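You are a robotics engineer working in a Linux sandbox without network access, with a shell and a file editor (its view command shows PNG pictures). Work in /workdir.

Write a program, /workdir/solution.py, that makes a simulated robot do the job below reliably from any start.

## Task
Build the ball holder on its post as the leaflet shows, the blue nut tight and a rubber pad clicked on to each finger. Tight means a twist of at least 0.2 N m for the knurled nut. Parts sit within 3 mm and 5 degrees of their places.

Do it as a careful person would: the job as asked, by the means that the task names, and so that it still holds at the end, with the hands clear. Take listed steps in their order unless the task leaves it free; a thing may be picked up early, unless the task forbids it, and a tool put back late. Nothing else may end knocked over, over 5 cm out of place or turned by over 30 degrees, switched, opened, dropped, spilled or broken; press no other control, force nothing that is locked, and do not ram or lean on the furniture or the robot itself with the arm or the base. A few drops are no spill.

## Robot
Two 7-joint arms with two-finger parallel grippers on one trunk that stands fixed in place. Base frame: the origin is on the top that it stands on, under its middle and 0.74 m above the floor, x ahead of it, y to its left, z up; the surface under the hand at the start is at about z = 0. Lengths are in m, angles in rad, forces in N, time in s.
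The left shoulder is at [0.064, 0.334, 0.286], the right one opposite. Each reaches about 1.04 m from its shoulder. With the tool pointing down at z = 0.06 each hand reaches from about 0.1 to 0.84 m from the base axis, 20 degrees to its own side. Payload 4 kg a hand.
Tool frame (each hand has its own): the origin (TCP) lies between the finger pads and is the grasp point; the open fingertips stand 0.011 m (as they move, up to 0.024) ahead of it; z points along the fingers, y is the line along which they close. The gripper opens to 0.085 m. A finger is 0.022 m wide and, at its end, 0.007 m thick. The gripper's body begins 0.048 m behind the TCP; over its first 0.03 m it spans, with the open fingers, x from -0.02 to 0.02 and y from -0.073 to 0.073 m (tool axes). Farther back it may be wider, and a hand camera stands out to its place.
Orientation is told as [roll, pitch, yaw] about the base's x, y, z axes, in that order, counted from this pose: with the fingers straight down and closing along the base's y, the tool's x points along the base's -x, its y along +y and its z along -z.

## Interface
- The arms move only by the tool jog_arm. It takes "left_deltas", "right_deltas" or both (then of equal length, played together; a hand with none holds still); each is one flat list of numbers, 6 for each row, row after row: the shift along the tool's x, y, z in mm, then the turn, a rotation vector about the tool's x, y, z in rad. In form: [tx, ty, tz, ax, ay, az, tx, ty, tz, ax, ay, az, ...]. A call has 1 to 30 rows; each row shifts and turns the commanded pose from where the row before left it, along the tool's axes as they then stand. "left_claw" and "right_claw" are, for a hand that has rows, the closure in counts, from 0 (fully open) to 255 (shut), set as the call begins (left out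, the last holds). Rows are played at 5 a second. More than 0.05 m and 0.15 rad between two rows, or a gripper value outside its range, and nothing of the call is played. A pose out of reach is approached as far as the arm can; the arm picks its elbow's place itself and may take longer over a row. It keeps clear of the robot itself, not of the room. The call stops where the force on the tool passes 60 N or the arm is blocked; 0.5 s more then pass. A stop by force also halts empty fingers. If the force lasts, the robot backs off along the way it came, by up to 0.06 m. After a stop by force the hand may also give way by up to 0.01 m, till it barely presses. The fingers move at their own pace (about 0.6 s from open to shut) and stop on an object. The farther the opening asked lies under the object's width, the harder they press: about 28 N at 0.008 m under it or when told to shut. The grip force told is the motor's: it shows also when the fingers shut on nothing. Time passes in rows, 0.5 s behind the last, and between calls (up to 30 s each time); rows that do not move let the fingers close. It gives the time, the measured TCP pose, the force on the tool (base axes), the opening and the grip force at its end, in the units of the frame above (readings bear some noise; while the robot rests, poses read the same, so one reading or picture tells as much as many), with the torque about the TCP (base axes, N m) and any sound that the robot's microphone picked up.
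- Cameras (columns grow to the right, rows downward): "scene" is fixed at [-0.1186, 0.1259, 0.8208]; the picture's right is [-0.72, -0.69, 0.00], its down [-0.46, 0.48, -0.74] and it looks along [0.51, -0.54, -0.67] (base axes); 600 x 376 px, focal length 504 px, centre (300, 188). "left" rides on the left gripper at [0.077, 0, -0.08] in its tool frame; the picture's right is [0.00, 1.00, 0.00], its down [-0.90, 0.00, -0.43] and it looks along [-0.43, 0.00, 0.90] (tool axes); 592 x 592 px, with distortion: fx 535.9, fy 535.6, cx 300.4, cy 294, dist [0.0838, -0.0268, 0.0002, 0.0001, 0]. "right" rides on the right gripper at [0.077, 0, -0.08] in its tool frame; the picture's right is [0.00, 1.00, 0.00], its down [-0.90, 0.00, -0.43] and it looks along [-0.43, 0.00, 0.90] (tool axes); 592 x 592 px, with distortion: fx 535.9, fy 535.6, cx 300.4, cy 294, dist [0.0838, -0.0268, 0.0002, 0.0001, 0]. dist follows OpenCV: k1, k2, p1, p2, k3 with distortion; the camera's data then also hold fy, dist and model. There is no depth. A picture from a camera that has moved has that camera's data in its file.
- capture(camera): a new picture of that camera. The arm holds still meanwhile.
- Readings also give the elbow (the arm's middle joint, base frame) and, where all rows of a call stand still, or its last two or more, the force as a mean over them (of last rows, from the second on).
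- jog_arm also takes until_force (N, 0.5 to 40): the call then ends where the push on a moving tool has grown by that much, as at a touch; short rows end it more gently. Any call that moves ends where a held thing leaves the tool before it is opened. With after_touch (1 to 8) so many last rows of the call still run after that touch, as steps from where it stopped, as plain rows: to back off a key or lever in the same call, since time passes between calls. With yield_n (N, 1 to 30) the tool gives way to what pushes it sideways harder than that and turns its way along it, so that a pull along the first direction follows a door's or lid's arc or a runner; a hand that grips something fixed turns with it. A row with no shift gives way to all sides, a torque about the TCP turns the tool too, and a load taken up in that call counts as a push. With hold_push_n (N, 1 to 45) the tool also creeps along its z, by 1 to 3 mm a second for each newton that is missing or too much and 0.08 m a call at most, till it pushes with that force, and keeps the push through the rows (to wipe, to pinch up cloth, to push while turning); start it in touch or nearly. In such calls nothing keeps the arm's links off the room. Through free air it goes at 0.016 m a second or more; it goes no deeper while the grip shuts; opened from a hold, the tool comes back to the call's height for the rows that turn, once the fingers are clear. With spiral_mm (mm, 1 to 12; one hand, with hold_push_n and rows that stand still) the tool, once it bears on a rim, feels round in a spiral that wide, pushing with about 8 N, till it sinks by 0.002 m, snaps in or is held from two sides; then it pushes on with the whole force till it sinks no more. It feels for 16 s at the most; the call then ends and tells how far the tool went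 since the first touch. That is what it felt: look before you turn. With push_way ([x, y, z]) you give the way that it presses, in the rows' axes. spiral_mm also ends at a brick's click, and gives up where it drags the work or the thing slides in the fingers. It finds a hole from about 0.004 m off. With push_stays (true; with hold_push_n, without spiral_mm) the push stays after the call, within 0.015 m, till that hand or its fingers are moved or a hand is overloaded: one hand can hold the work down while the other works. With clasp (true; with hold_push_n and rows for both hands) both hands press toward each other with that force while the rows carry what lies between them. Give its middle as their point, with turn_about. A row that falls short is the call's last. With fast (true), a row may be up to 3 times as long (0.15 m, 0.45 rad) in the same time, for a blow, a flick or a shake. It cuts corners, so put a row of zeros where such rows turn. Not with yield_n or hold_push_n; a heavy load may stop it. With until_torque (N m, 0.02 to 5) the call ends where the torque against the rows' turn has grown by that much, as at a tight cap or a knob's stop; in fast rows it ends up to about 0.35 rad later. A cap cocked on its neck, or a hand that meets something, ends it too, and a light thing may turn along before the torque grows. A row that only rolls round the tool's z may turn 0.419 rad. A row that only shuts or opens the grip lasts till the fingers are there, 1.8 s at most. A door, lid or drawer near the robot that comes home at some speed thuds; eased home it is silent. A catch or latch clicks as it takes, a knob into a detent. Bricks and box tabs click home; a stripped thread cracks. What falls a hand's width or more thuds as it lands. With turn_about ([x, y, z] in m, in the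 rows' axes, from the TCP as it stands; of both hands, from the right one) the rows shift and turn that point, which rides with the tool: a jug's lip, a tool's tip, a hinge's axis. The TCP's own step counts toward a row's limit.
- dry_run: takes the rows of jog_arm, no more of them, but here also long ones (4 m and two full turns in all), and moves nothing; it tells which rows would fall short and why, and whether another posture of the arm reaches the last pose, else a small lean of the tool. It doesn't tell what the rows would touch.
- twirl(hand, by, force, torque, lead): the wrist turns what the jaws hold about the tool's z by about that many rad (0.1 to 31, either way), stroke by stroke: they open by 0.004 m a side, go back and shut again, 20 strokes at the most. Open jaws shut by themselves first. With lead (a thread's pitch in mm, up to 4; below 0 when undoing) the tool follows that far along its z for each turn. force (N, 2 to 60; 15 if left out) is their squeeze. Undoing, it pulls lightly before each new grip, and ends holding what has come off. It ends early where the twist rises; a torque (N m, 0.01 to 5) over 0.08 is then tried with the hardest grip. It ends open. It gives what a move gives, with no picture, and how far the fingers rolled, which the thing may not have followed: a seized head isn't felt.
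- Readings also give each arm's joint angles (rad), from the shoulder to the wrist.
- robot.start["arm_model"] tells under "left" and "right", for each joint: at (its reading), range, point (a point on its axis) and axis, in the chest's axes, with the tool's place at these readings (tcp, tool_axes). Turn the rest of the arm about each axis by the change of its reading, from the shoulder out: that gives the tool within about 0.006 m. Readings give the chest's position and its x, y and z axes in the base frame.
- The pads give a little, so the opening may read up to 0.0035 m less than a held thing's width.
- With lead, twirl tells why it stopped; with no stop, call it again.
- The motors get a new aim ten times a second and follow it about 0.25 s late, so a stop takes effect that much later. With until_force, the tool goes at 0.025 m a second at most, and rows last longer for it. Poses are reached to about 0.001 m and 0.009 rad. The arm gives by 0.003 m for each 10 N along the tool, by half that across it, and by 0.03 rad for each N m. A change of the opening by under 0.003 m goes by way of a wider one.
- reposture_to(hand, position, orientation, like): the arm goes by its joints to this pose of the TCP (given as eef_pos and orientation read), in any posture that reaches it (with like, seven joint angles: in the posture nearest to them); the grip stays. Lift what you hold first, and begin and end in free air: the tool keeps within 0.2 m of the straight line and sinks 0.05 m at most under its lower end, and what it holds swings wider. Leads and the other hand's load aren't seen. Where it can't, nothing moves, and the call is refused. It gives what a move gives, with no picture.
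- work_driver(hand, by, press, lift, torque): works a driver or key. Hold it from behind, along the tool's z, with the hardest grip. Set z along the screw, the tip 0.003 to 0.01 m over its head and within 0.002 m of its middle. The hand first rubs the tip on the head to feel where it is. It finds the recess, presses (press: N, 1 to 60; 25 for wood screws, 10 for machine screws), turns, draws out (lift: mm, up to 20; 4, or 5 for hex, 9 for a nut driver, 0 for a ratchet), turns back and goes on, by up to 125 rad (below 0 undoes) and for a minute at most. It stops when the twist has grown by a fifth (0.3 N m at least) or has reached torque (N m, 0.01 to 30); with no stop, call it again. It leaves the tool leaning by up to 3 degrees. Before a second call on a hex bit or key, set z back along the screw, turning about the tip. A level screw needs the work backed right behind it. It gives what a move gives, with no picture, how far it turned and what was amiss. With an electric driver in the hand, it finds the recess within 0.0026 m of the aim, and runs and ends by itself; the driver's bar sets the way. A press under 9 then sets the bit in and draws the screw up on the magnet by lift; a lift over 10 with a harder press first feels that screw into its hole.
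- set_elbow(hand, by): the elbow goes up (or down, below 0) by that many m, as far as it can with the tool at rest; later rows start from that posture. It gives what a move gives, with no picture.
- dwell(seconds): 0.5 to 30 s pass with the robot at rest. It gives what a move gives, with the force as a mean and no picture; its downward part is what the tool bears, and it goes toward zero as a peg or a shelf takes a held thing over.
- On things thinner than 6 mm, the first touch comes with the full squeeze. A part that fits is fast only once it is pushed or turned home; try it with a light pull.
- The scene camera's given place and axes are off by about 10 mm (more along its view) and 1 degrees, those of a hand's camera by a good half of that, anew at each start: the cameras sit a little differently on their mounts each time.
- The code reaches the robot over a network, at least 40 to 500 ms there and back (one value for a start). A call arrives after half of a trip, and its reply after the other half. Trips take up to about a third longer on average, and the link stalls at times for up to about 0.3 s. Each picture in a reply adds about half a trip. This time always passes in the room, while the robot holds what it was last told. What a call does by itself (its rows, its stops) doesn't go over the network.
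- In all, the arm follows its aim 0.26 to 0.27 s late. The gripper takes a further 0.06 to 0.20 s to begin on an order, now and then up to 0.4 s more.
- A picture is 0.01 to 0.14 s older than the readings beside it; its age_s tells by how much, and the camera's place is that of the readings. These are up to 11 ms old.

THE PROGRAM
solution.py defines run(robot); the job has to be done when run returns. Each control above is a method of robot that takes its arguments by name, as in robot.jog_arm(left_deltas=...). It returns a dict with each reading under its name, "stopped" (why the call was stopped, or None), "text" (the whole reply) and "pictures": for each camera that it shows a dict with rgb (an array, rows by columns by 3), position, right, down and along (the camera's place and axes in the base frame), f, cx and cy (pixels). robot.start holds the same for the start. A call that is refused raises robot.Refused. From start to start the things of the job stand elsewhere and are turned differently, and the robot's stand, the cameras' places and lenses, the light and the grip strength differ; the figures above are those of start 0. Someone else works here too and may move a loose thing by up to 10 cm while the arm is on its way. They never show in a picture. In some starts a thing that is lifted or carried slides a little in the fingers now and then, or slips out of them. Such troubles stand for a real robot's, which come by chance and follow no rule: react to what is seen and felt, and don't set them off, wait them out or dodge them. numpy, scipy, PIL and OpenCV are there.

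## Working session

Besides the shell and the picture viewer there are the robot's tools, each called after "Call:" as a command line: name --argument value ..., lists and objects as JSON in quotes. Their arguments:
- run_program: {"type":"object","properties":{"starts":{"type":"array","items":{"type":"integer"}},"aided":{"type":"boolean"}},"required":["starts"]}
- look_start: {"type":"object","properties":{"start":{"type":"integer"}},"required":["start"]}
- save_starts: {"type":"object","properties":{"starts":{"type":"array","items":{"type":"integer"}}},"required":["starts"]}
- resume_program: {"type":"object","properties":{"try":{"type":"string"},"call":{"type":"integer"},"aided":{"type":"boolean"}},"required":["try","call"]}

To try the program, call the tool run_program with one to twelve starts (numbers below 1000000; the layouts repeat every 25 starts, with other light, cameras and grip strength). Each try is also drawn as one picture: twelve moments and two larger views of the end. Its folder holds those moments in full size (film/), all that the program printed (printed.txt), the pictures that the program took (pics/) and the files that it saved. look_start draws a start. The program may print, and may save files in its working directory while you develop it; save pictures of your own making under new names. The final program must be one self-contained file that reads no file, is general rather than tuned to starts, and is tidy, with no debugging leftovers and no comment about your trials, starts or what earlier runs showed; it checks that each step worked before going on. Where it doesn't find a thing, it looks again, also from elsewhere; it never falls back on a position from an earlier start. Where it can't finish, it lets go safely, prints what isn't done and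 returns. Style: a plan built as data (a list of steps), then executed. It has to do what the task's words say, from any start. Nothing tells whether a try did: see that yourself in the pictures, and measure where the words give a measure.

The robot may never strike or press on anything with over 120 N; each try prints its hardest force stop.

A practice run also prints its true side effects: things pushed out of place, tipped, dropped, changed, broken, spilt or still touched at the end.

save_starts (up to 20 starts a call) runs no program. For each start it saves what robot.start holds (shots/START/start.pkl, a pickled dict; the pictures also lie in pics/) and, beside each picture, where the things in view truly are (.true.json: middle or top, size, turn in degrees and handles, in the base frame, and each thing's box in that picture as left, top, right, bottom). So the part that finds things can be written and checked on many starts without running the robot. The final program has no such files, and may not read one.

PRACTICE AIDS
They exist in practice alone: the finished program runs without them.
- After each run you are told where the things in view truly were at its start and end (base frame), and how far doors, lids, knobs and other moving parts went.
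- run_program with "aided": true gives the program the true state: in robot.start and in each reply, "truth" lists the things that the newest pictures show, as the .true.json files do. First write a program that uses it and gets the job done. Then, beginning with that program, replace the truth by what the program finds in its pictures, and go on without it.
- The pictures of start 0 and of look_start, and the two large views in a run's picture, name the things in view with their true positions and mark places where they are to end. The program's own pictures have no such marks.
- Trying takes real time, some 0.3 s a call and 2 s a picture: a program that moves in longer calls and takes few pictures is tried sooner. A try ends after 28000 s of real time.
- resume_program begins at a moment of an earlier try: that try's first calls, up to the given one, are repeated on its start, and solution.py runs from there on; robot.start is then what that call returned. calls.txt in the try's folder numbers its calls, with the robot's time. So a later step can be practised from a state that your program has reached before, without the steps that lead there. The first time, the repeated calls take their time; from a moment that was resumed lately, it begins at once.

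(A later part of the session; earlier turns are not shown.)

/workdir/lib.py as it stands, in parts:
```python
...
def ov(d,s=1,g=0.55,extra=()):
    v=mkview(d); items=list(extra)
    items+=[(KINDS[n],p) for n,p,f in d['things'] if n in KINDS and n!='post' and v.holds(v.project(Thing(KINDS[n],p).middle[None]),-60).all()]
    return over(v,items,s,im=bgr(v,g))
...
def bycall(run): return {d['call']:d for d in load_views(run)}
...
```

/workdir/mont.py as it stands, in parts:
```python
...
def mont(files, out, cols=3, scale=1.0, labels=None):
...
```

```bash
cd /workdir && sed -n 284,299p runs/033_start121/log.txt | cut -c1-250; echo ------; sed -n 236,246p runs/033_start103/log.txt | cut -c1-250; echo ...; sed -n 278,310p runs/033_start103/log.txt | cut -c1-250; cat src/z_plan.py; cat st.py
```

```text
[639 1404] hold rubber pad (0.91, 0.91) 0.65 [ 0. -0.  0.  0.  0.  0.] E[-0.2 -0.  -1.2  0.  -2.9]
[641 1408] carry 3 2.39 [ 0.98  0.26 -0.38  2.1   0.13  0.81  2.48]
[643 1409] hold rubber pad (0.93, 0.93) 0.65 [ 0. -0.  0.  0. -0.  0.] E[-0.7  0.2 -1.1  0.  -2.8]
[643 1409] peg 0.51 0.56 [-0.18 -0.06 -0.84 -0.4  -0.75 -1.08] E[ 0.3  0.6 -0.9 -0.8  0.9]
[646 1415] touch -3.20
[647 1418] seat -1.95 True
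[647 1418] straighten 0.64
[650 1422] confirm rubber pad 1.00 1.00 [ 0.45 -0.25  0.67  0.    0.    0.  ] E[-0.5 -0.8  0.4  0.  -1. ]
[650 1422] == snapshot rubber pad
[654 1443] take rubber pad right [ 140.24 -230.22    5.  ] 202.69 [-0.02  0.53 -0.    0.    0.    0.01] 7.59 146 E[ 0.2 -0.2 -0.3  0.   0. ]
[658 1454] grasp rubber pad 0.10 [-0.3 -0.2 -0.5]
[659 1455] SETBACK click a pad on to each finger Setback('the jaws did not close on the rubber pad')
[664 1475] new rubber pad [ 110.89 -304.85    5.  ] 1.00 1.00 1
[664 1475] take rubber pad right [ 110.89 -304.85    5.  ] 236.64 [-38.88 -70.13   0.     0.     0.    -0.18] 6.70 146 E[-0.1  0.2 -0.3  0.   0. ]
[664 1475] SETBACK click a pad on to each finger OutOfReach('no way to reach it')
[666 1479] SETBACK click a pad on to each finger OutOfReach('no rubber pad can be brought to its place')
------
[545 1266] straighten -1.44
[546 1268] straightened -1.18 [1.5 0.7 6.7] False
[549 1272] confirm rubber pad 1.00 1.00 [-0.46 -1.11 -1.82  0.    0.    0.  ] E[-0.1 -1.2  0.4  0.  -1. ]
[549 1272] == snapshot rubber pad
[553 1279] take rubber pad right [232.53 221.1    5.  ] 200.03 [ 0.27 -0.41  0.    0.    0.    0.01] 2.24 10 E[ 0.5  0.1 -0.3  0.   0. ]
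[557 1287] grasp rubber pad 20.90 [-0.6  0.3  0. ]
[559 1289] SETBACK click a pad on to each finger Dropped('the part left the fingers')
[564 1297] lie rubber pad 0.00 0.77 0.77 1.57 1.00 1.00
[564 1297] new rubber pad [240.49 159.68  10.4 ] 1.00 1.00 0
[567 1308] take rubber pad right [241.09 160.08  10.4 ] 205.50 [ 0.   -0.61  0.35  0.    0.   -0.  ] 6.61 12 E[-0.2 -0.2  0.4  0.   0. ]
[571 1318] grasp rubber pad 20.40 [0.4 0.2 0.1]
...
[639 1446] carry 2 3.61 [ 0.43  0.98 -0.06  1.45 -1.05  0.86  2.15]
[641 1447] hold rubber pad (0.97, 0.98) 0.72 [ 0.  0.  0.  0.  0. -0.] E[ 0.1  0.5 -0.4  0.  -0.9]
[643 1452] relay rubber pad [495.06 139.89   4.7 ] -0.30
[650 1463] take rubber pad right [494.48 139.83   5.  ] 200.31 [ 0.27  0.69  0.    0.    0.   -0.04] 3.74 17 E[-0.5 -0.2 -0.3  0.   0. ]
[654 1470] grasp rubber pad 21.10 [0.2 0.3 0.8]
[657 1473] hold rubber pad (0.92, 0.93) 0.71 [0. 0. 0. 0. 0. 0.] E[-0.3  0.  -0.6  0.   0. ]
[658 1476] SETBACK click a pad on to each finger Dropped('the part left the fingers')
[664 1483] seat rubber pad 0.08 1.00 [-1.06  0.33  4.35]
[664 1483] seat rubber pad 0.08 1.00 [ 0.33 -1.81  0.19]
[673 1498] lie rubber pad 0.00 0.70 0.70 1.57 1.00 1.00
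[673 1498] new rubber pad [399.53  40.02  10.4 ] 1.00 1.00 0
[676 1532] take rubber pad right [ 223.33 -363.83    5.  ] 195.41 [ 0.58 -0.12  0.    0.    0.    0.06] 7.30 36 E[ 1.3  0.2 -0.3  0.   0. ]
[680 1544] grasp rubber pad 20.50 [0.3 0.3 0.3]
[683 1546] hold rubber pad (0.88, 0.87) 0.61 [ 0. -0.  0. -0.  0.  0.] E[ 1.   0.  -0.4  0.   0. ]
[684 1549] carry 8 3.80 [ 0.38  0.63  0.33  2.17 -0.27  0.92  0.17]
[686 1550] hold rubber pad (0.87, 0.88) 0.61 [-0.  0.  0. -0. -0.  0.] E[ 0.9  0.1 -0.6  0.   0.2]
[688 1554] relay rubber pad [ 255.68 -281.69    4.  ] -1.00
[697 1575] take rubber pad left [ 254.45 -281.11    5.  ] 209.14 [-1.27  0.32  0.    0.    0.    0.03] 4.44 21 E[-0.5  0.9 -0.3  0.   0. ]
[701 1582] grasp rubber pad 20.10 [0.4 0.  0.7]
[704 1584] hold rubber pad (0.99, 1.00) 0.62 [ 0.  0. -0. -0. -0.  0.] E[-0.2  0.3 -0.7  0.   0. ]
[705 1588] carry 13 2.42 [ 1.11  0.37  0.03  1.9  -0.01  0.87  2.33]
[707 1588] hold rubber pad (0.98, 1.00) 0.62 [-0.  0.  0.  0.  0. -0.] E[ 0.1 -0.2 -0.3  0.   0.2]
[707 1588] peg 0.64 0.73 [-0.16  0.47 -0.8   0.54 -1.04 -0.33] E[-0.2 -0.3 -0.7 -0.4  1.2]
[710 1595] touch -3.64
[711 1598] seat -1.69 True
[711 1598] straighten 0.24
[714 1602] confirm rubber pad 1.00 1.00 [0.17 0.86 0.71 0.   0.   0.  ] E[-0.7  0.6  0.8  0.   0. ]
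[714 1602] == snapshot rubber pad
[714 1602] SETBACK click a pad on to each finger OutOfReach('no rubber pad can be brought to its place')
[717 1636] new rubber pad [400.27  40.99   5.  ] 0.69 0.80 0
[721 1644] lie rubber pad 0.00 0.43 0.43 1.57 0.86 0.86
[721 1644] take rubber pad left [400.05  41.18  10.4 ] 202.87 [ 4.05  2.79 10.4   1.91  0.54 -1.91] 1.84 122 E[-0.1  0.3  0.4  0.   0. ]
[721 1644] SETBACK click a pad on to each finger Setback('the rubber pad lies another way up than it seemed')


# ---------------------------------------------------------------- the plan

Step = namedtuple("Step", "name action tries")

PLAN = [
    Step("find the post", find_post, 3),
    Step("calibrate the cameras", calibrate_cameras, 3),
    Step("find the parts", survey, 3),
    Step("clear the space round the post", tidy, 8),
    Step("put the hub on the post", partial(build_in, HUB, mount_hub), 8),
    Step("put the six fingers in the hub", partial(build_in, FINGER, mount_finger), 16),
    Step("put the disc on the fingers' heels", partial(build_in, DISC, mount_disc), 8),
    Step("screw the nut tight", tighten_nut, 8),
    Step("see that the fingers are clamped in their places", partial(inspect, kind=FINGER), 1),
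    Step("click a pad on to each finger", partial(build_in, PAD, mount_pad), 16),
    Step("take the hands away", stand_clear, 3),
]


def let_go(cell):
    """Back the working hand off and put down what it holds."""
    hand = cell.active
    if hand.load:
        if hand.load.pose[2, 3] < 120:
            lift(hand, 30)
        lay_down(hand, with_drop(free_places(cell, hand.load, ways_to_lie(hand.load.kind, hand.taken_from))))
    elif hand.tool[2, 3] < 160:
        hand.jog(STILL, hand.opening + 4)
        hand.glide(backed(hand.tool, RETREAT), until_force=GUARD)


def recover(cell):
    """Let go, and look for what has gone missing: where the hand was, on the holder, then all over the bench."""
    here = at(cell.active.tool)[:2]
    let_go(cell)
    cell.things = [thing for thing in cell.things if not thing.is_astray]
    if cell.fitted(LEAFLET):
        search(cell, [here - at(cell.post.pose)[:2]], 420)
        search_holder(cell)
        search_astray(cell)
        search(cell, OVERVIEW, 420)


def give_up(cell):
    let_go(cell)
    stand_clear(cell)


def carry_out(cell, step):
    """Try a step till it has worked; returns what stood in the way if it never did."""
    trouble = None
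    for _ in range(step.tries):
        try:
            if trouble:
                recover(cell)
            step.action(cell)
            snapshot(cell, step.name)  # dev
            return None
        except (Setback, cell.robot.Refused, ValueError, IndexError) as setback:
            trouble = setback
            if isinstance(setback, (ValueError, IndexError)): log("CRASH", traceback.format_exc())  # dev
            log("SETBACK", step.name, repr(setback))
    return trouble


def run(robot):
    cv2.setNumThreads(1)
    cell = Cell(robot)
    for number, step in enumerate(PLAN):
        trouble = carry_out(cell, step)
        if trouble:
            if cell.workers:
                carry_out(cell, Step("let go", give_up, 2))
            print(f"Stopped, as {trouble}. Not done: {'; '.join(step.name for step in PLAN[number:])}.")
            return
    print("The ball holder is built.")
from lib import *
from fake import Fake
import lib
lib.record=lambda *a:None
def state(run, call):
    st=pickle.load(open(f'/workdir/runs/{run}/state_{call}.pkl','rb'))
    fk=Fake(0); cell=Cell(fk); cell.readings=dict(st['readings'],pictures=cell.readings['pictures'])
    for d in st['things']:
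        t=Thing(None,None); t.__dict__.update(d); t.kind=KINDS.get(d['kind'],LEAFLET); cell.things.append(t)
    for h,d in zip(cell.hands,st['hands']):
        h.__dict__.update(d); h.load=None if d['load'] is None else cell.things[d['load']]
        if d.get('grips'): h.grips=Grips(*d['grips'])
    cell.active=cell.hands[st['active']]; cell.workers=[cell.hands[i] for i in st['workers']]
    fk.adopt(cell)
    return cell
def listing(cell):
    for t in cell.things: print('  %-14s'%t.kind.name, t.middle.round(), 'yaw %4.0f tilt %3.0f'%(yaw_of(t.pose)/DEG,tilt_of(t.pose)/DEG), 'F' if t.is_fitted else '', t.times_moved)
```

```bash
cd /workdir && ls runs/033_start121/*.pkl runs/033_start103/*.pkl | tr '\n' ' '; cat t29.py; ls runs/033_start121/pics | tail -8;  ls runs/033_start103/pics | tail -8; cat src/b_arm.py
```

```text
runs/033_start103/state_139.pkl runs/033_start103/state_162.pkl runs/033_start103/state_166.pkl runs/033_start103/state_190.pkl runs/033_start103/state_219.pkl runs/033_start103/state_243.pkl runs/033_start103/state_268.pkl runs/033_start103/state_3.pkl runs/033_start103/state_314.pkl runs/033_start103/state_392.pkl runs/033_start103/state_402.pkl runs/033_start103/state_43.pkl runs/033_start103/state_444.pkl runs/033_start103/state_448.pkl runs/033_start103/state_496.pkl runs/033_start103/state_505.pkl runs/033_start103/state_528.pkl runs/033_start103/state_549.pkl runs/033_start103/state_605.pkl runs/033_start103/state_62.pkl runs/033_start103/state_625.pkl runs/033_start103/state_714.pkl runs/033_start103/state_775.pkl runs/033_start103/views.pkl runs/033_start121/state_118.pkl runs/033_start121/state_139.pkl runs/033_start121/state_143.pkl runs/033_start121/state_168.pkl runs/033_start121/state_196.pkl runs/033_start121/state_2.pkl runs/033_start121/state_243.pkl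 runs/033_start121/state_310.pkl runs/033_start121/state_379.pkl runs/033_start121/state_41.pkl runs/033_start121/state_453.pkl runs/033_start121/state_463.pkl runs/033_start121/state_485.pkl runs/033_start121/state_489.pkl runs/033_start121/state_534.pkl runs/033_start121/state_544.pkl runs/033_start121/state_563.pkl runs/033_start121/state_584.pkl runs/033_start121/state_59.pkl runs/033_start121/state_605.pkl runs/033_start121/state_628.pkl runs/033_start121/state_650.pkl runs/033_start121/state_728.pkl runs/033_start121/views.pkl from lib import *
run=sys.argv[1]; D=bycall(run); ks=sorted(D)
ims=[]
for c in map(int,sys.argv[2:]):
    k=min(ks,key=lambda k:abs(k-c)); ims.append(ov(D[k],1,0.6)); print(k,end=' ')
mont(ims,'view/a.png',3,0.8)
775_right.json
775_right.png
779_right.json
779_right.png
782_right.json
782_right.png
785_right.json
785_right.png
825_left.json
825_left.png
828_left.json
828_left.png
836_left.json
836_left.png
839_left.json
839_left.png

# ---------------------------------------------------------------- the arms

# The first joint is kept from swinging the arm behind the robot.
JOINT_LOW = np.array([-2.5, -2.19, -3.05, 0.25, -3.05, -2.04, -3.05])
JOINT_HIGH = np.array([1.65, 2.19, 3.05, 2.56, 3.05, 2.04, 3.05])
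ARM_TWISTS = np.array([0, -0.35, 0.35, -0.7, 0.7, -1.05, 1.05])
WRIST_TO_TCP = 309.4
FULL_OPENING = 85.0
BODY_BALLS = np.array(
    [[0, 0, -80, 32], [80, 0, -97, 23], [55, 0, -115, 24], [52, 22, -165, 30], [52, -22, -165, 30]]
    + [[*point, 16] for point in ring(38, -99, 8)] + [[0, 0, z, 54] for z in range(-135, -311, -35)], float)


def tip_reach(opening):
    """How far the fingertips stand ahead of the TCP at an opening."""
    return np.sqrt(57.15 ** 2 - (opening / 2 - 5.1) ** 2) - 32.5


def jaw_balls(opening):
    """Balls (x, y, z, radius) that fill the gripper's two fingers."""
    y, tip = opening / 2, tip_reach(opening)
    balls = [(x, y + out, tip - 1, 1) for x in (-10, 0, 10) for out in (1, 6)]
    balls += [(x, y + 3.7, tip - back, 3.7) for x in (-7.5, 7.5) for back in (5, 12, 19, 27)]
    balls += [(x, y + out, tip - back, r) for x in (-4, 4)
              for out, back, r in ((9, 10, 3.3), (9.5, 16, 4.5), (11, 25, 7), (13, 36, 10), (18, 49, 14))]
    balls += [(0, y / 2 + 34, -52, 17), (0, 53, -73, 16), (0, y / 2 + 4, -52, 19)]
    balls = np.array(balls, float)
    return np.vstack([balls, balls * [1, -1, 1, 1]])


def jaw_blocks(opening):
    """Blocks that cover what the fingers hide from the hand's camera."""
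    y, tip = opening / 2, tip_reach(opening)
    blocks = np.array([block(-11, 11, y + 0.3, y + 7, tip - 38, tip - 0.5),
                       block(-14, 14, y + 4, y + 14, tip - 60, tip - 18),
                       block(-18, 18, y + 4, 70, tip - 75, tip - 40)])
    return np.vstack([blocks, blocks * [1, -1, 1]])


def carry_balls(pose, balls):
    centres = carry(pose, balls[:, :3])
    return np.concatenate([centres, np.broadcast_to(balls[:, 3:], centres.shape[:-1] + (1,))], -1)


class Arm:
    """Kinematics of one arm; the left one is the mirror image of the right one."""

    def __init__(self, side):
        self.sign = 1 if side == "right" else -1
        self.shoulder = np.array([60, -330 * self.sign, 285.5])
        self.upper = np.array([0, -11.8 * self.sign, 420.9])
        self.fore = np.array([0, 13.1 * self.sign, 314.3])

    def frames(self, q):
        """The frames at the elbow, the wrist and the TCP."""
        s, q = self.sign, np.moveaxis(q, -1, 0)
        elbow = shift(*self.shoulder) @ rz(s * q[0]) @ ry(q[1]) @ shift(*self.upper)
        wrist = elbow @ rz(-s * q[2]) @ ry(q[3]) @ shift(*self.fore)
        return elbow, wrist, wrist @ rz(-s * q[4]) @ ry(q[5]) @ rz(PI - s * q[6]) @ shift(0, 0, WRIST_TO_TCP)

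    def tool(self, q):
        return self.frames(q)[2]

    def link_balls(self, q):
        """Balls along the upper arm (6) and the forearm (5)."""
        elbow, wrist, _ = (at(frame)[..., None, :] for frame in self.frames(q))
        upper = self.shoulder + (elbow - self.shoulder) * np.linspace(1 / 6, 1, 6)[:, None]
        fore = elbow + (wrist - elbow) * np.linspace(0.17, 0.83, 5)[:, None]
        centres = np.concatenate([upper, fore], -2)
        return np.concatenate([centres, np.full(centres.shape[:-1] + (1,), 58.0)], -1)

    def solve(self, poses, twists=ARM_TWISTS):
        """Joint angles for each pose, upper arm twist and wrist flip; NaN where there are none."""
        s, poses = self.sign, poses[..., None, :, :]
        reach = at(backed(poses, WRIST_TO_TCP)) - self.shoulder
        (_, a, upper), (_, b, fore) = self.upper, self.fore
        along, across = upper * fore, -a * fore * np.sin(s * twists)
        need = (norm(reach) ** 2 - a * a - b * b - upper ** 2 - fore ** 2) / 2 - a * b * np.cos(twists)
        with np.errstate(invalid="ignore"):
            bend = np.arctan2(across, along) + np.arccos(need / np.hypot(along, across))
            twist = np.broadcast_to(twists, bend.shape)
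            limb = at(shift(*self.upper) @ rz(-s * twist) @ ry(bend) @ shift(*self.fore))
            out = np.sqrt(limb[..., 0] ** 2 + limb[..., 2] ** 2 - reach[..., 2] ** 2)
        lean = np.arctan2(out, reach[..., 2]) - np.arctan2(limb[..., 0], limb[..., 2])
        swing = np.arctan2(reach[..., 1], reach[..., 0]) - np.arctan2(limb[..., 1], out)
        rest = (rz(swing) @ ry(lean) @ rz(-s * twist) @ ry(bend)).swapaxes(-1, -2) @ poses
        postures = []
        for flip in (1, -1):
            roll = np.arctan2(flip * rest[..., 1, 2], flip * rest[..., 0, 2])
            pitch = flip * np.arccos(np.clip(rest[..., 2, 2], -1, 1))
            spin = np.arctan2(flip * rest[..., 2, 1], -flip * rest[..., 2, 0])
            postures.append(np.stack([s * swing, lean, twist, bend, -s * roll, pitch, s * (PI - spin)], -1))
        return wrapped(np.concatenate(postures, -2))


def slack(q):
    """How far the joints are from the nearest end of their ranges."""
    return np.nan_to_num(np.minimum(q - JOINT_LOW, JOINT_HIGH - q).min(-1), nan=-1)


def effort(q0, q1):
    change = np.abs(q1 - q0)
    return change.max(-1) + 0.15 * change.sum(-1)
```

```bash
cd /workdir && cat src/e_hand.py
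```

```text
# ---------------------------------------------------------------- moving a hand

JOINT_LEVERS = np.array([700, 700, 500, 600, 300, 330, 110])
TRAVEL_MARGIN = 12.0
# By how much the margins are lessened, one after the other, where no way keeps them.
EASES = (0, 1, 2, 3)
GUARD = 5.0
STILL = [np.zeros(6)]

# A way to one of several goals: its number, and the posture from which the tool goes straight to it.
Way = namedtuple("Way", "cost hand number posture")


class Dropped(Setback):
    """The part has left the fingers."""


class Unrecognised(Setback):
    """The picture does not show the part as expected."""


class Blocked(Setback):
    """The hand or the arm has met something on its way."""


class OutOfReach(Setback):
    """No arm has a free way there."""


class Hand:
    """One arm with its gripper and camera."""

    def __init__(self, cell, side):
        self.cell, self.side, self.arm = cell, side, Arm(side)
        self.column = placed(ARM_COLUMN, shift(*self.arm.shoulder[:2], 0))
        self.mount = inv(self.tool) @ told_pose(cell.readings["pictures"][side])
        self.rest = self.posture
        self.mat = None
        self.load = self.hold = self.grips = self.taken_from = None
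        self.held_width = 0.0
        self.has_heard_snap = False
        self.dead_ends = []

    def read(self, name):
        return np.array(self.cell.readings[f"{self.side}_{name}"], float)

    @property
    def tool(self):
        pose = shift(*(1000 * self.read("eef_pos")))
        pose[:3, :3] = Rotation.from_euler("xyz", self.read("orientation")).as_matrix()
        return pose @ DOWN

    @property
    def posture(self):
        return self.read("joint angles")

    @property
    def opening(self):
        return 1000 * float(self.read("width"))

    @property
    def other(self):
        return next(hand for hand in self.cell.hands if hand is not self)

    def order(self, control, **arguments):
        """Call a control and return why it stopped, if it did."""
        self.cell.readings = getattr(self.cell.robot, control)(**arguments)
        self.has_heard_snap |= "snap" in self.cell.readings["text"]
        if self.load:
            self.load.pose = self.tool @ self.hold
            if self.opening < self.held_width - 4:
                self.cell.things.remove(self.load)
                self.load = None
                raise Dropped("the part left the fingers")
        return self.cell.readings["stopped"]

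    def jog(self, rows, opening=None, **guards):
        if opening is not None:
            guards[f"{self.side}_claw"] = int(round(255 * (1 - min(opening / FULL_OPENING, 1))))
        return self.order("jog_arm", **{f"{self.side}_deltas": np.ravel(rows).tolist()}, **guards)

    def rows_to(self, goal, stride):
        """Rows that take the tool straight to the goal."""
        pose = self.tool
        way, spin = at(goal) - at(pose), step_of(inv(pose) @ goal)[3:]
        count = min(int(max(norm(way) / stride, norm(spin) / 0.1)) + 1, 26)
        rows = []
        for _ in range(count):
            rows.append(np.r_[way @ pose[:3, :3], spin] / count)
            pose = pose @ nudge(rows[-1])
        return rows

    def glide(self, goal, opening=None, stride=25, **guards):
        """Go straight to the goal through free air and come to rest; only at the very end may the tool touch."""
        if self.jog(self.rows_to(goal, stride) + STILL, opening, **guards) and apart(self.tool, goal) > 4:
            raise Blocked(f"the hand met something: {self.cell.readings['stopped']}")

    def settle(self, goal, **guards):
        """Glide to the goal and take up what is left of the way; short moves overshoot."""
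        self.glide(goal, **guards)
        if apart(self.tool, goal) > 0.7:
            self.glide(self.tool @ nudge(0.6 * step_of(inv(self.tool) @ goal)), **guards)

    def press(self, depth, stride, force):
        """Go down by that much, or till something bears the tool with that force."""
        self.jog(self.rows_to(raised(self.tool, -depth), stride), until_force=force)

    def feel_round(self, radius, force):
        """Slide the load round on the rim that it bears on till it sinks, and push it on down."""
        self.jog(3 * STILL, hold_push_n=force, push_way=(-self.tool[2, :3]).tolist(), spiral_mm=radius)

    def roll(self, angle, **guards):
        """Turn the load about its own axis, which lies along the tool's."""
        rows = 3 * STILL + 5 * [[0, 0, 0, 0, 0, angle / 5]] + STILL
        self.jog(rows, turn_about=(at(self.hold) / 1000).tolist(), **guards)

    def unwind(self):
        """Turn the last joint back, so that it has room to screw something on."""
        posture = self.posture
        posture[6] = self.arm.sign * max(self.arm.sign * posture[6], -0.6)
        self.travel(posture)

    def weigh(self):
        self.order("dwell", seconds=2)
        return -self.read("mean force")[2]

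    def look(self):
        picture = self.cell.robot.capture(camera=self.side)["pictures"][self.side]
        view = View(picture, self.tool @ self.mount, carry(self.tool, jaw_blocks(self.opening)), self.mat)
        record(self, view)  # dev
        return view

    def balls(self, opening, load=None, hold=None):
        """Balls in the tool's frame that fill the gripper and its load."""
        carried = [carry_balls(hold, balls_of(load.kind))] if load else []
        return np.vstack([BODY_BALLS, jaw_balls(opening)] + carried)

    def other_arm(self):
        other = self.other
        posture = other.rest if self.cell.active is other else other.posture
        return np.vstack([other.arm.link_balls(posture), carry_balls(other.arm.tool(posture), other.balls(85))])

    def tool_room(self, tools, balls, ignore):
        balls = carry_balls(tools, balls)
        solids = self.cell.solids(ignore) + self.column + self.other.column
        return np.minimum(clearance(balls, solids), ball_clearance(balls, self.other_arm()))

    def link_room(self, postures):
        links, body = self.arm.link_balls(postures), carry_balls(self.arm.tool(postures), BODY_BALLS)
        upper, body = links[..., :4, None, :], body[..., None, :, :]
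        folded = norm(upper[..., :3] - body[..., :3]) - upper[..., 3] - body[..., 3]
        around = clearance(links, self.cell.solids([self.load, self.other.load]) + self.other.column + [BENCH_TOP])
        return np.minimum.reduce([folded.min((-1, -2)), around, ball_clearance(links, self.other_arm())]) - 8

    def rooms(self, postures):
        """How clear the gripper and its load are of things and of the bench, and how clear the links are."""
        tools, balls = self.arm.tool(postures), self.balls(self.opening, self.load, self.hold)
        return np.stack([self.tool_room(tools, balls, [self.load]), clearance(carry_balls(tools, balls), [BENCH_TOP]),
                         self.link_room(postures)], -1)

    def ways(self, chains, costs, balls, ignore=(), start=None, ease=0.0):
        """The ways along chains of poses that straight moves join, cheapest first; ease lessens the margins."""
        if not len(costs):
            return
        chains = np.array(chains)
        postures = self.arm.solve(chains)
        spare = slack(postures).min(0)
        cost = (costs[:, None] + effort(self.posture if start is None else start, postures[0])
                + 0.4 * np.abs(postures[0, ..., 2]) + 5 * np.maximum(0.35 - spare, 0)
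                + 3 * np.maximum(0.3 - np.abs(postures[..., 5]).min(0), 0) + (postures[0, ..., 5] < 0))
        cost[(spare < 0.1 - 0.03 * ease) | ~(np.abs(postures - postures[0]).max((0, -1)) < 0.9 + 0.1 * ease)] = np.inf
        for dead_end in self.dead_ends if ease < EASES[-1] else ():
            cost[effort(dead_end, postures[0]) < 0.4] = np.inf
        order = np.argsort(cost.min(1))[:np.isfinite(cost.min(1)).sum()]
        for batch in (order[first:first + 40] for first in range(0, len(order), 40)):
            stops = chains[:, batch]
            tools = np.vstack([stops[:1], *(np.linspace(a, b, 4)[1:] for a, b in zip(stops, stops[1:]))])
            room = self.tool_room(tools, balls, ignore) + ease
            is_free = (room[0] > TRAVEL_MARGIN) & (room.min(0) > 0.5)
            is_free &= clearance(carry_balls(stops, balls[balls[:, 3] > 0]), [BENCH_TOP]).min(0) > 0.3 - ease
            totals = cost[batch] + np.where(is_free, 0.2 * np.maximum(10 - room.min(0), 0), np.inf)[:, None]
            rows, branches = np.unravel_index(np.argsort(totals, None)[:np.isfinite(totals).sum()], totals.shape)
            if len(rows):
                is_free = self.link_room(postures[:, batch[rows], branches]).min(0) > TRAVEL_MARGIN + 3 - 3 * ease
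                for row, branch in zip(rows[is_free], branches[is_free]):
                    yield Way(totals[row, branch], self, batch[row], postures[0, batch[row], branch])

    def ways_to(self, poses, costs):
        """The ways to poses in free air."""
        return self.ways([poses], costs, self.balls(self.opening, self.load, self.hold), [self.load])

    def withdraw(self):
        """Go straight up or back, if that gives the gripper more room to swing."""
        up, back = grid([0, 20, 45, 80], [0, 20, 45])
        share = np.linspace(0, 1, 6)[:, None]
        tools = raised(backed(self.tool, share * back), share * up)
        options = self.arm.solve(tools, self.posture[2:3])
        change = np.nan_to_num(effort(self.posture, options), nan=9.0)
        postures = np.take_along_axis(options, change.argmin(-1)[..., None, None], -2)[..., 0, :]
        is_reached = (slack(postures[1:]).min(0) > 0.03) & (change.min(-1).max(0) < 1)
        rooms = np.minimum(self.rooms(np.nan_to_num(postures)), TRAVEL_MARGIN + 2)
        cost = (up + back) / 30 + 3 * (rooms[0] - rooms.min(0))[:, :2].sum(1) - rooms[-1].sum(1)
        best = np.where(is_reached, cost, np.inf).argmin()
        if best:
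            self.glide(tools[-1, best], until_force=GUARD)

    def detours(self, start, goal, scatter):
        """Free postures above and around the direct way, and that many scattered near each of its ends."""
        between = np.linspace(start, goal, 5)
        options = self.arm.solve(shift(*grid([0, -90], [0], [40, 110, 220]))[:, None] @ self.arm.tool(between))
        cost = np.where(slack(options) > 0.08, effort(between[:, None], options), np.inf)
        lifted = np.take_along_axis(options, cost.argmin(-1)[..., None, None], -2)[np.isfinite(cost.min(-1)), 0]
        swing, lean, bend = grid([-0.4, 0.2, 0.7], [0.1, 0.45], [1.1, 1.7])
        high = np.c_[swing, lean, 0 * swing, bend]
        near = np.random.default_rng(0).normal(0, 0.25, (scatter, 7))
        found = np.vstack([lifted, start + near, goal + near]
                          + [np.c_[high, np.tile(q[4:], (len(high), 1))] for q in between[::2]])
        return found[(slack(found) > 0.05) & (self.rooms(found).min(1) > TRAVEL_MARGIN)]

    def route(self, goal, scatter=0):
        """The postures of the cheapest free way to the goal."""
        start = self.posture
        nodes = np.vstack([start, goal, self.detours(start, goal, scatter)])
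        margins = np.minimum(self.rooms(nodes) - 1.5, TRAVEL_MARGIN)
        to_goal = effort(nodes, goal)
        queue, done = [(0.0, 0.0, (0,))], set()
        while queue:
            _, cost, path = heapq.heappop(queue)
            node = path[-1]
            leg = list(path[-2:])
            if node in done or (node and not self.is_free(*nodes[leg], margins[leg].min(0))):
                continue
            if node == 1:
                return nodes[list(path[1:])]
            done.add(node)
            for other, more in enumerate(effort(nodes[node], nodes) + 0.25):
                heapq.heappush(queue, (cost + more + to_goal[other], cost + more, path + (other,)))
        if scatter:
            self.dead_ends.append(goal)
            raise Setback("no free way for the arm")
        return self.route(goal, 60)

    def is_free(self, start, goal, margins):
        postures = np.linspace(start, goal, int(np.abs(goal - start) @ JOINT_LEVERS / 18) + 7)
        return all((self.rooms(part) >= margins).all() for part in (postures[3::6], postures))

    def swing(self, start, goal):
        """Go by the joints, in legs that the arm accepts and over which the tool stays near a straight line."""
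        path, pose = at(self.arm.tool(np.linspace(start, goal, 11))), self.arm.tool(goal)
        bow = norm(path - np.linspace(path[0], path[-1], 11)).max()
        if bow < 130 and path[:, 2].min() > path[[0, -1], 2].min() - 35:
            try:
                if self.order("reposture_to", hand=self.side, position=(at(pose) / 1000).tolist(), like=goal.tolist(),
                              orientation=Rotation.from_matrix((pose @ DOWN)[:3, :3]).as_euler("xyz").tolist()):
                    raise Blocked(f"the arm met something: {self.cell.readings['stopped']}")
                return
            except self.cell.robot.Refused:
                if np.abs(goal - start).max() < 0.15:
                    raise
        self.swing(start, (start + goal) / 2)
        self.swing((start + goal) / 2, goal)

    def travel(self, goal):
        """Go to a posture by a free way, after the other arm has made room."""
        if self.cell.active is not self:
            self.other.travel(self.other.rest)
            self.cell.active = self
        if np.abs(goal - self.posture).max() > 0.07 or apart(self.arm.tool(goal), self.tool) > 3:
            self.withdraw()
            if abs(self.posture[2]) > 1.1 or self.link_room(self.posture) < 0:
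                self.order("set_elbow", hand=self.side, by=0.3)
            for posture in self.route(goal):
                start = self.posture
                try:
                    self.swing(start, posture)
                except Blocked:
                    self.swing(self.posture, start)
                    raise


def cheapest(ways_by_hand):
    """The cheapest of the hands' ways; changing hands costs extra."""
    firsts = [way for way in (next(iter(ways), None) for ways in ways_by_hand) if way]
    if not firsts:
        raise OutOfReach("no way to reach it")
    return min(firsts, key=lambda way: way.cost + 3 * (way.hand is not way.hand.cell.active))
```

```bash
cd /workdir && rm -f view/*; python - <<'E'
from lib import *
ims=[]
for run,c in (('033_start121',664),('033_start121',698),('033_start103',721),('033_start103',758)):
    try:
        D=bycall(run)
    except Exception as e:
        D=bycall('runs/'+run)
    ks=sorted(D); k=min(ks,key=lambda k:abs(k-c)); ims.append(ov(D[k],1,0.6)); print(k,end=' ')
mont(ims,'view/a.png',2,0.9)
E
grep -n "ARM_COLUMN" -B1 -A3 src/c_parts.py; cat src/f_cell.py | sed -n 1,140p
```

```text
664 698 721 758 132-CAMERA_POLE = [drum(55, 0, 66), slab(-60, 76, -31, 31, 80, 111), drum(27, 0, 1000)]
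133:ARM_COLUMN = [drum(50, 0, 200), drum(68, 200, 350)]
134-
135-
136-class Thing:


# ---------------------------------------------------------------- finding things

WANTED = {STAND.name: 2, HUB.name: 1, FINGER.name: 6, DISC.name: 1, NUT.name: 1, PAD.name: 6}
LEAST_SUPPORT = 0.6
OVERVIEW = [(-130, 280), (130, 280), (130, 0), (-130, 0), (-130, -280), (130, -280)]
SECOND_LOOKS = [(0, -430), (-220, -350), (-220, -120), (0, -140), (200, -140), (200, 140), (0, 140), (-220, 120),
                (-220, 350), (0, 400)]
SEAT_HEIGHTS = {HUB.name: COLLAR_TOP, DISC.name: DISC_SEAT, NUT.name: NUT_SEAT}
# How far a part that is built in may be shifted and turned from where it was last known.
SEAT_PLAY = {HUB.name: (0.3, 0.3, 1, 0, 0, 0.05), FINGER.name: (0.3, 0.3, 1, 0.01, 0.02, 0.04),
             DISC.name: (0.5, 0.5, 2, 0, 0, 0), NUT.name: (0.2, 0.2, 5, 0, 0, 0), PAD.name: (1, 1, 1, 0, 0, 0)}


class Cell:
    """The robot and all that is known about its bench."""

    def __init__(self, robot):
        self.robot, self.readings = robot, robot.start
        self.hands = [Hand(self, "right"), Hand(self, "left")]
        self.active = self.hands[1]
        self.workers = []
        self.things = []

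    @property
    def post(self):
        return self.fitted(POST)[0]

    def fitted(self, kind):
        return [thing for thing in self.things if thing.kind is kind and thing.is_fitted]

    def loose(self, kind):
        return [thing for thing in self.things if thing.kind is kind and not thing.is_fitted]

    def others(self, *but):
        return [thing for thing in self.things if thing not in but]

    def solids(self, ignore=()):
        around = placed(SURROUNDINGS + ([] if self.fitted(LEAFLET) else ANY_LEAFLET), shift(*at(self.post.pose)))
        return CAMERA_POLE + around + [solid for thing in self.others(*ignore) for solid in thing.solids]


def look_at(hands, target, distance, lean=0.0, yaw=None, aside=0.0):
    """Look at the target with one of the hands, as near to that lean and yaw as can be."""
    leans, sides, yaws = grid([0, 0.25, 0.5, 0.75], angles(6), angles(12))
    leans, sides, yaws = (a[(leans > 0) | (sides == 0)] for a in (leans, sides, yaws))
    cameras = shift(*target) @ rz(sides) @ ry(leans) @ rz(yaws - sides) @ DOWN @ shift(aside, abs(aside) / 2, -distance)
    costs = 6 * np.abs(leans - lean) + (0 if yaw is None else 3 * np.abs(wrapped(yaws - yaw)))
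    way = cheapest(hand.ways_to(cameras @ inv(hand.mount), costs) for hand in hands)
    way.hand.travel(way.posture)
    way.hand.jog(STILL, None if way.hand.load else FULL_OPENING)
    return way.hand, way.hand.look()


def best_match(view, skyline, kind, guesses, spread, slop=4.0, frame=None):
    found = max((match(view, skyline, kind, guess, spread, frame, slop) for guess in guesses), key=lambda m: m.support)
    return match(view, skyline, kind, found.pose, spread, frame, 1.5)


def posts_in(view, centre, span):
    skyline = view.skyline()
    found = [best_match(view, skyline, POST, guesses[:2], (5, 5, 10, 0.02, 0.02, 0.2))
             for guesses in spot(view, skyline, POST, centre, span, 0.3)]
    return sorted((m for m in found if m.support > 0.45 and norm(at(m.pose)) > 140), key=lambda m: -m.support)


def find_post(cell):
    """Find the post roughly, and give each arm a place to rest."""
    picture = cell.robot.capture(camera="scene")["pictures"]["scene"]
    found = posts_in(View(picture, told_pose(picture)), (300, -200), 550)
    for hand in cell.hands:
        found = found or posts_in(hand.look(), at(hand.tool), 450)
    if not found:
        for hand in cell.hands:
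            hand.glide(shift(-40, -50 * hand.arm.sign, 30) @ hand.tool, until_force=10)
        raise Setback("the post is not in view")
    cell.things = [Thing(POST, levelled(found[0].pose, 0), True)]
    for hand in cell.hands[::-1]:
        side = cell.post.pose[1, 3] - 430 * hand.arm.sign
        side = min(side, -330) if hand.side == "right" else max(side, 330)
        x, y, yaw = grid([200, 280, 360], side + hand.arm.sign * np.array([-40, 0, 60, 250]), angles(8))
        hand.rest = cheapest([hand.ways_to(shift(x, y, 400) @ rz(yaw) @ DOWN, np.abs(y - side) / 40)]).posture
        if hand is cell.active:
            hand.travel(hand.rest)
    log("post", at(cell.post.pose), found[0].support)


def calibrate(cell, hand):
    """Find where the hand's camera truly sits, and the post with it, from several views of the plate."""
    views, tools, sights = [], [], []
    yaw = None
    for distance, lean, aside in ((330, 0, 0), (310, 0, 85), (190, 0.25, 0), (310, 0, -85), (220, 0.5, 0), (180, 0, 0)):
        _, view = look_at([hand], at(cell.post.pose), distance, lean, yaw, aside)
        if yaw is None:
            yaw, turning = yaw_of(view.pose @ DOWN), -np.sign(hand.posture[6]) * hand.arm.sign
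        yaw += 0.7 * turning
        found = posts_in(view, at(cell.post.pose), 130)
        if found:
            views.append(view)
            tools.append(hand.tool)
            sights.append(found[0])
            if len(views) == 1 and not cell.workers:
                cell.post.pose = levelled(found[0].pose, 0)
        log("calib", hand.side, distance, hand.posture, found and (at(found[0].pose), found[0].support))
    if len(views) < 4:
        raise Setback("the plate was not seen often enough")

    def plate_from(tool, numbers):
        return inv(tool @ hand.mount @ nudge(numbers[:6])) @ shift(*numbers[6:8], 0) @ cell.post.pose @ rz(numbers[8])

    def misses(numbers):
        corners = POST.pieces[0].points
        return np.ravel([view.pixels(carry(plate_from(tool, numbers), corners)) - view.project(carry(m.pose, corners))
                         for view, tool, m in zip(views, tools, sights)])

    rough = least_squares(misses, np.zeros(9), loss="soft_l1", x_scale="jac").x
    plates = [(view, view.skyline(), POST, lambda numbers, tool=tool: plate_from(tool, rough + numbers))
              for view, tool in zip(views, tools)]
    fine, support, _ = fit_outlines(plates, (3, 3, 3, 0.01, 0.01, 0.01, 3, 3, 0.02), (5, 4, 3, 2.5, 2.5))
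    numbers = rough + fine
    log("calibrated", hand.side, numbers * [1, 1, 1, 1e3, 1e3, 1e3, 1, 1, 1e3], fine[:3], support)
    if support < 0.6:
        raise Setback("the views of the plate do not agree")
    hand.mount = hand.mount @ nudge(numbers[:6])
    hand.mat = np.median([view.mat for view in views], 0)
    cell.post.pose = shift(*numbers[6:8], 0) @ cell.post.pose @ rz(numbers[8])
    log("post", at(cell.post.pose), yaw_of(cell.post.pose) / DEG)
    cell.workers.append(hand)


def calibrate_cameras(cell):
    """Calibrate each hand that can work at the post."""
    for hand in cell.hands:
        above = raised(cell.post.pose, 150) @ rz(angles(4)) @ DOWN
        if hand not in cell.workers and (slack(hand.arm.solve(above)) > 0.15).any():
            calibrate(cell, hand)


def leaflet_in(views, post):
```

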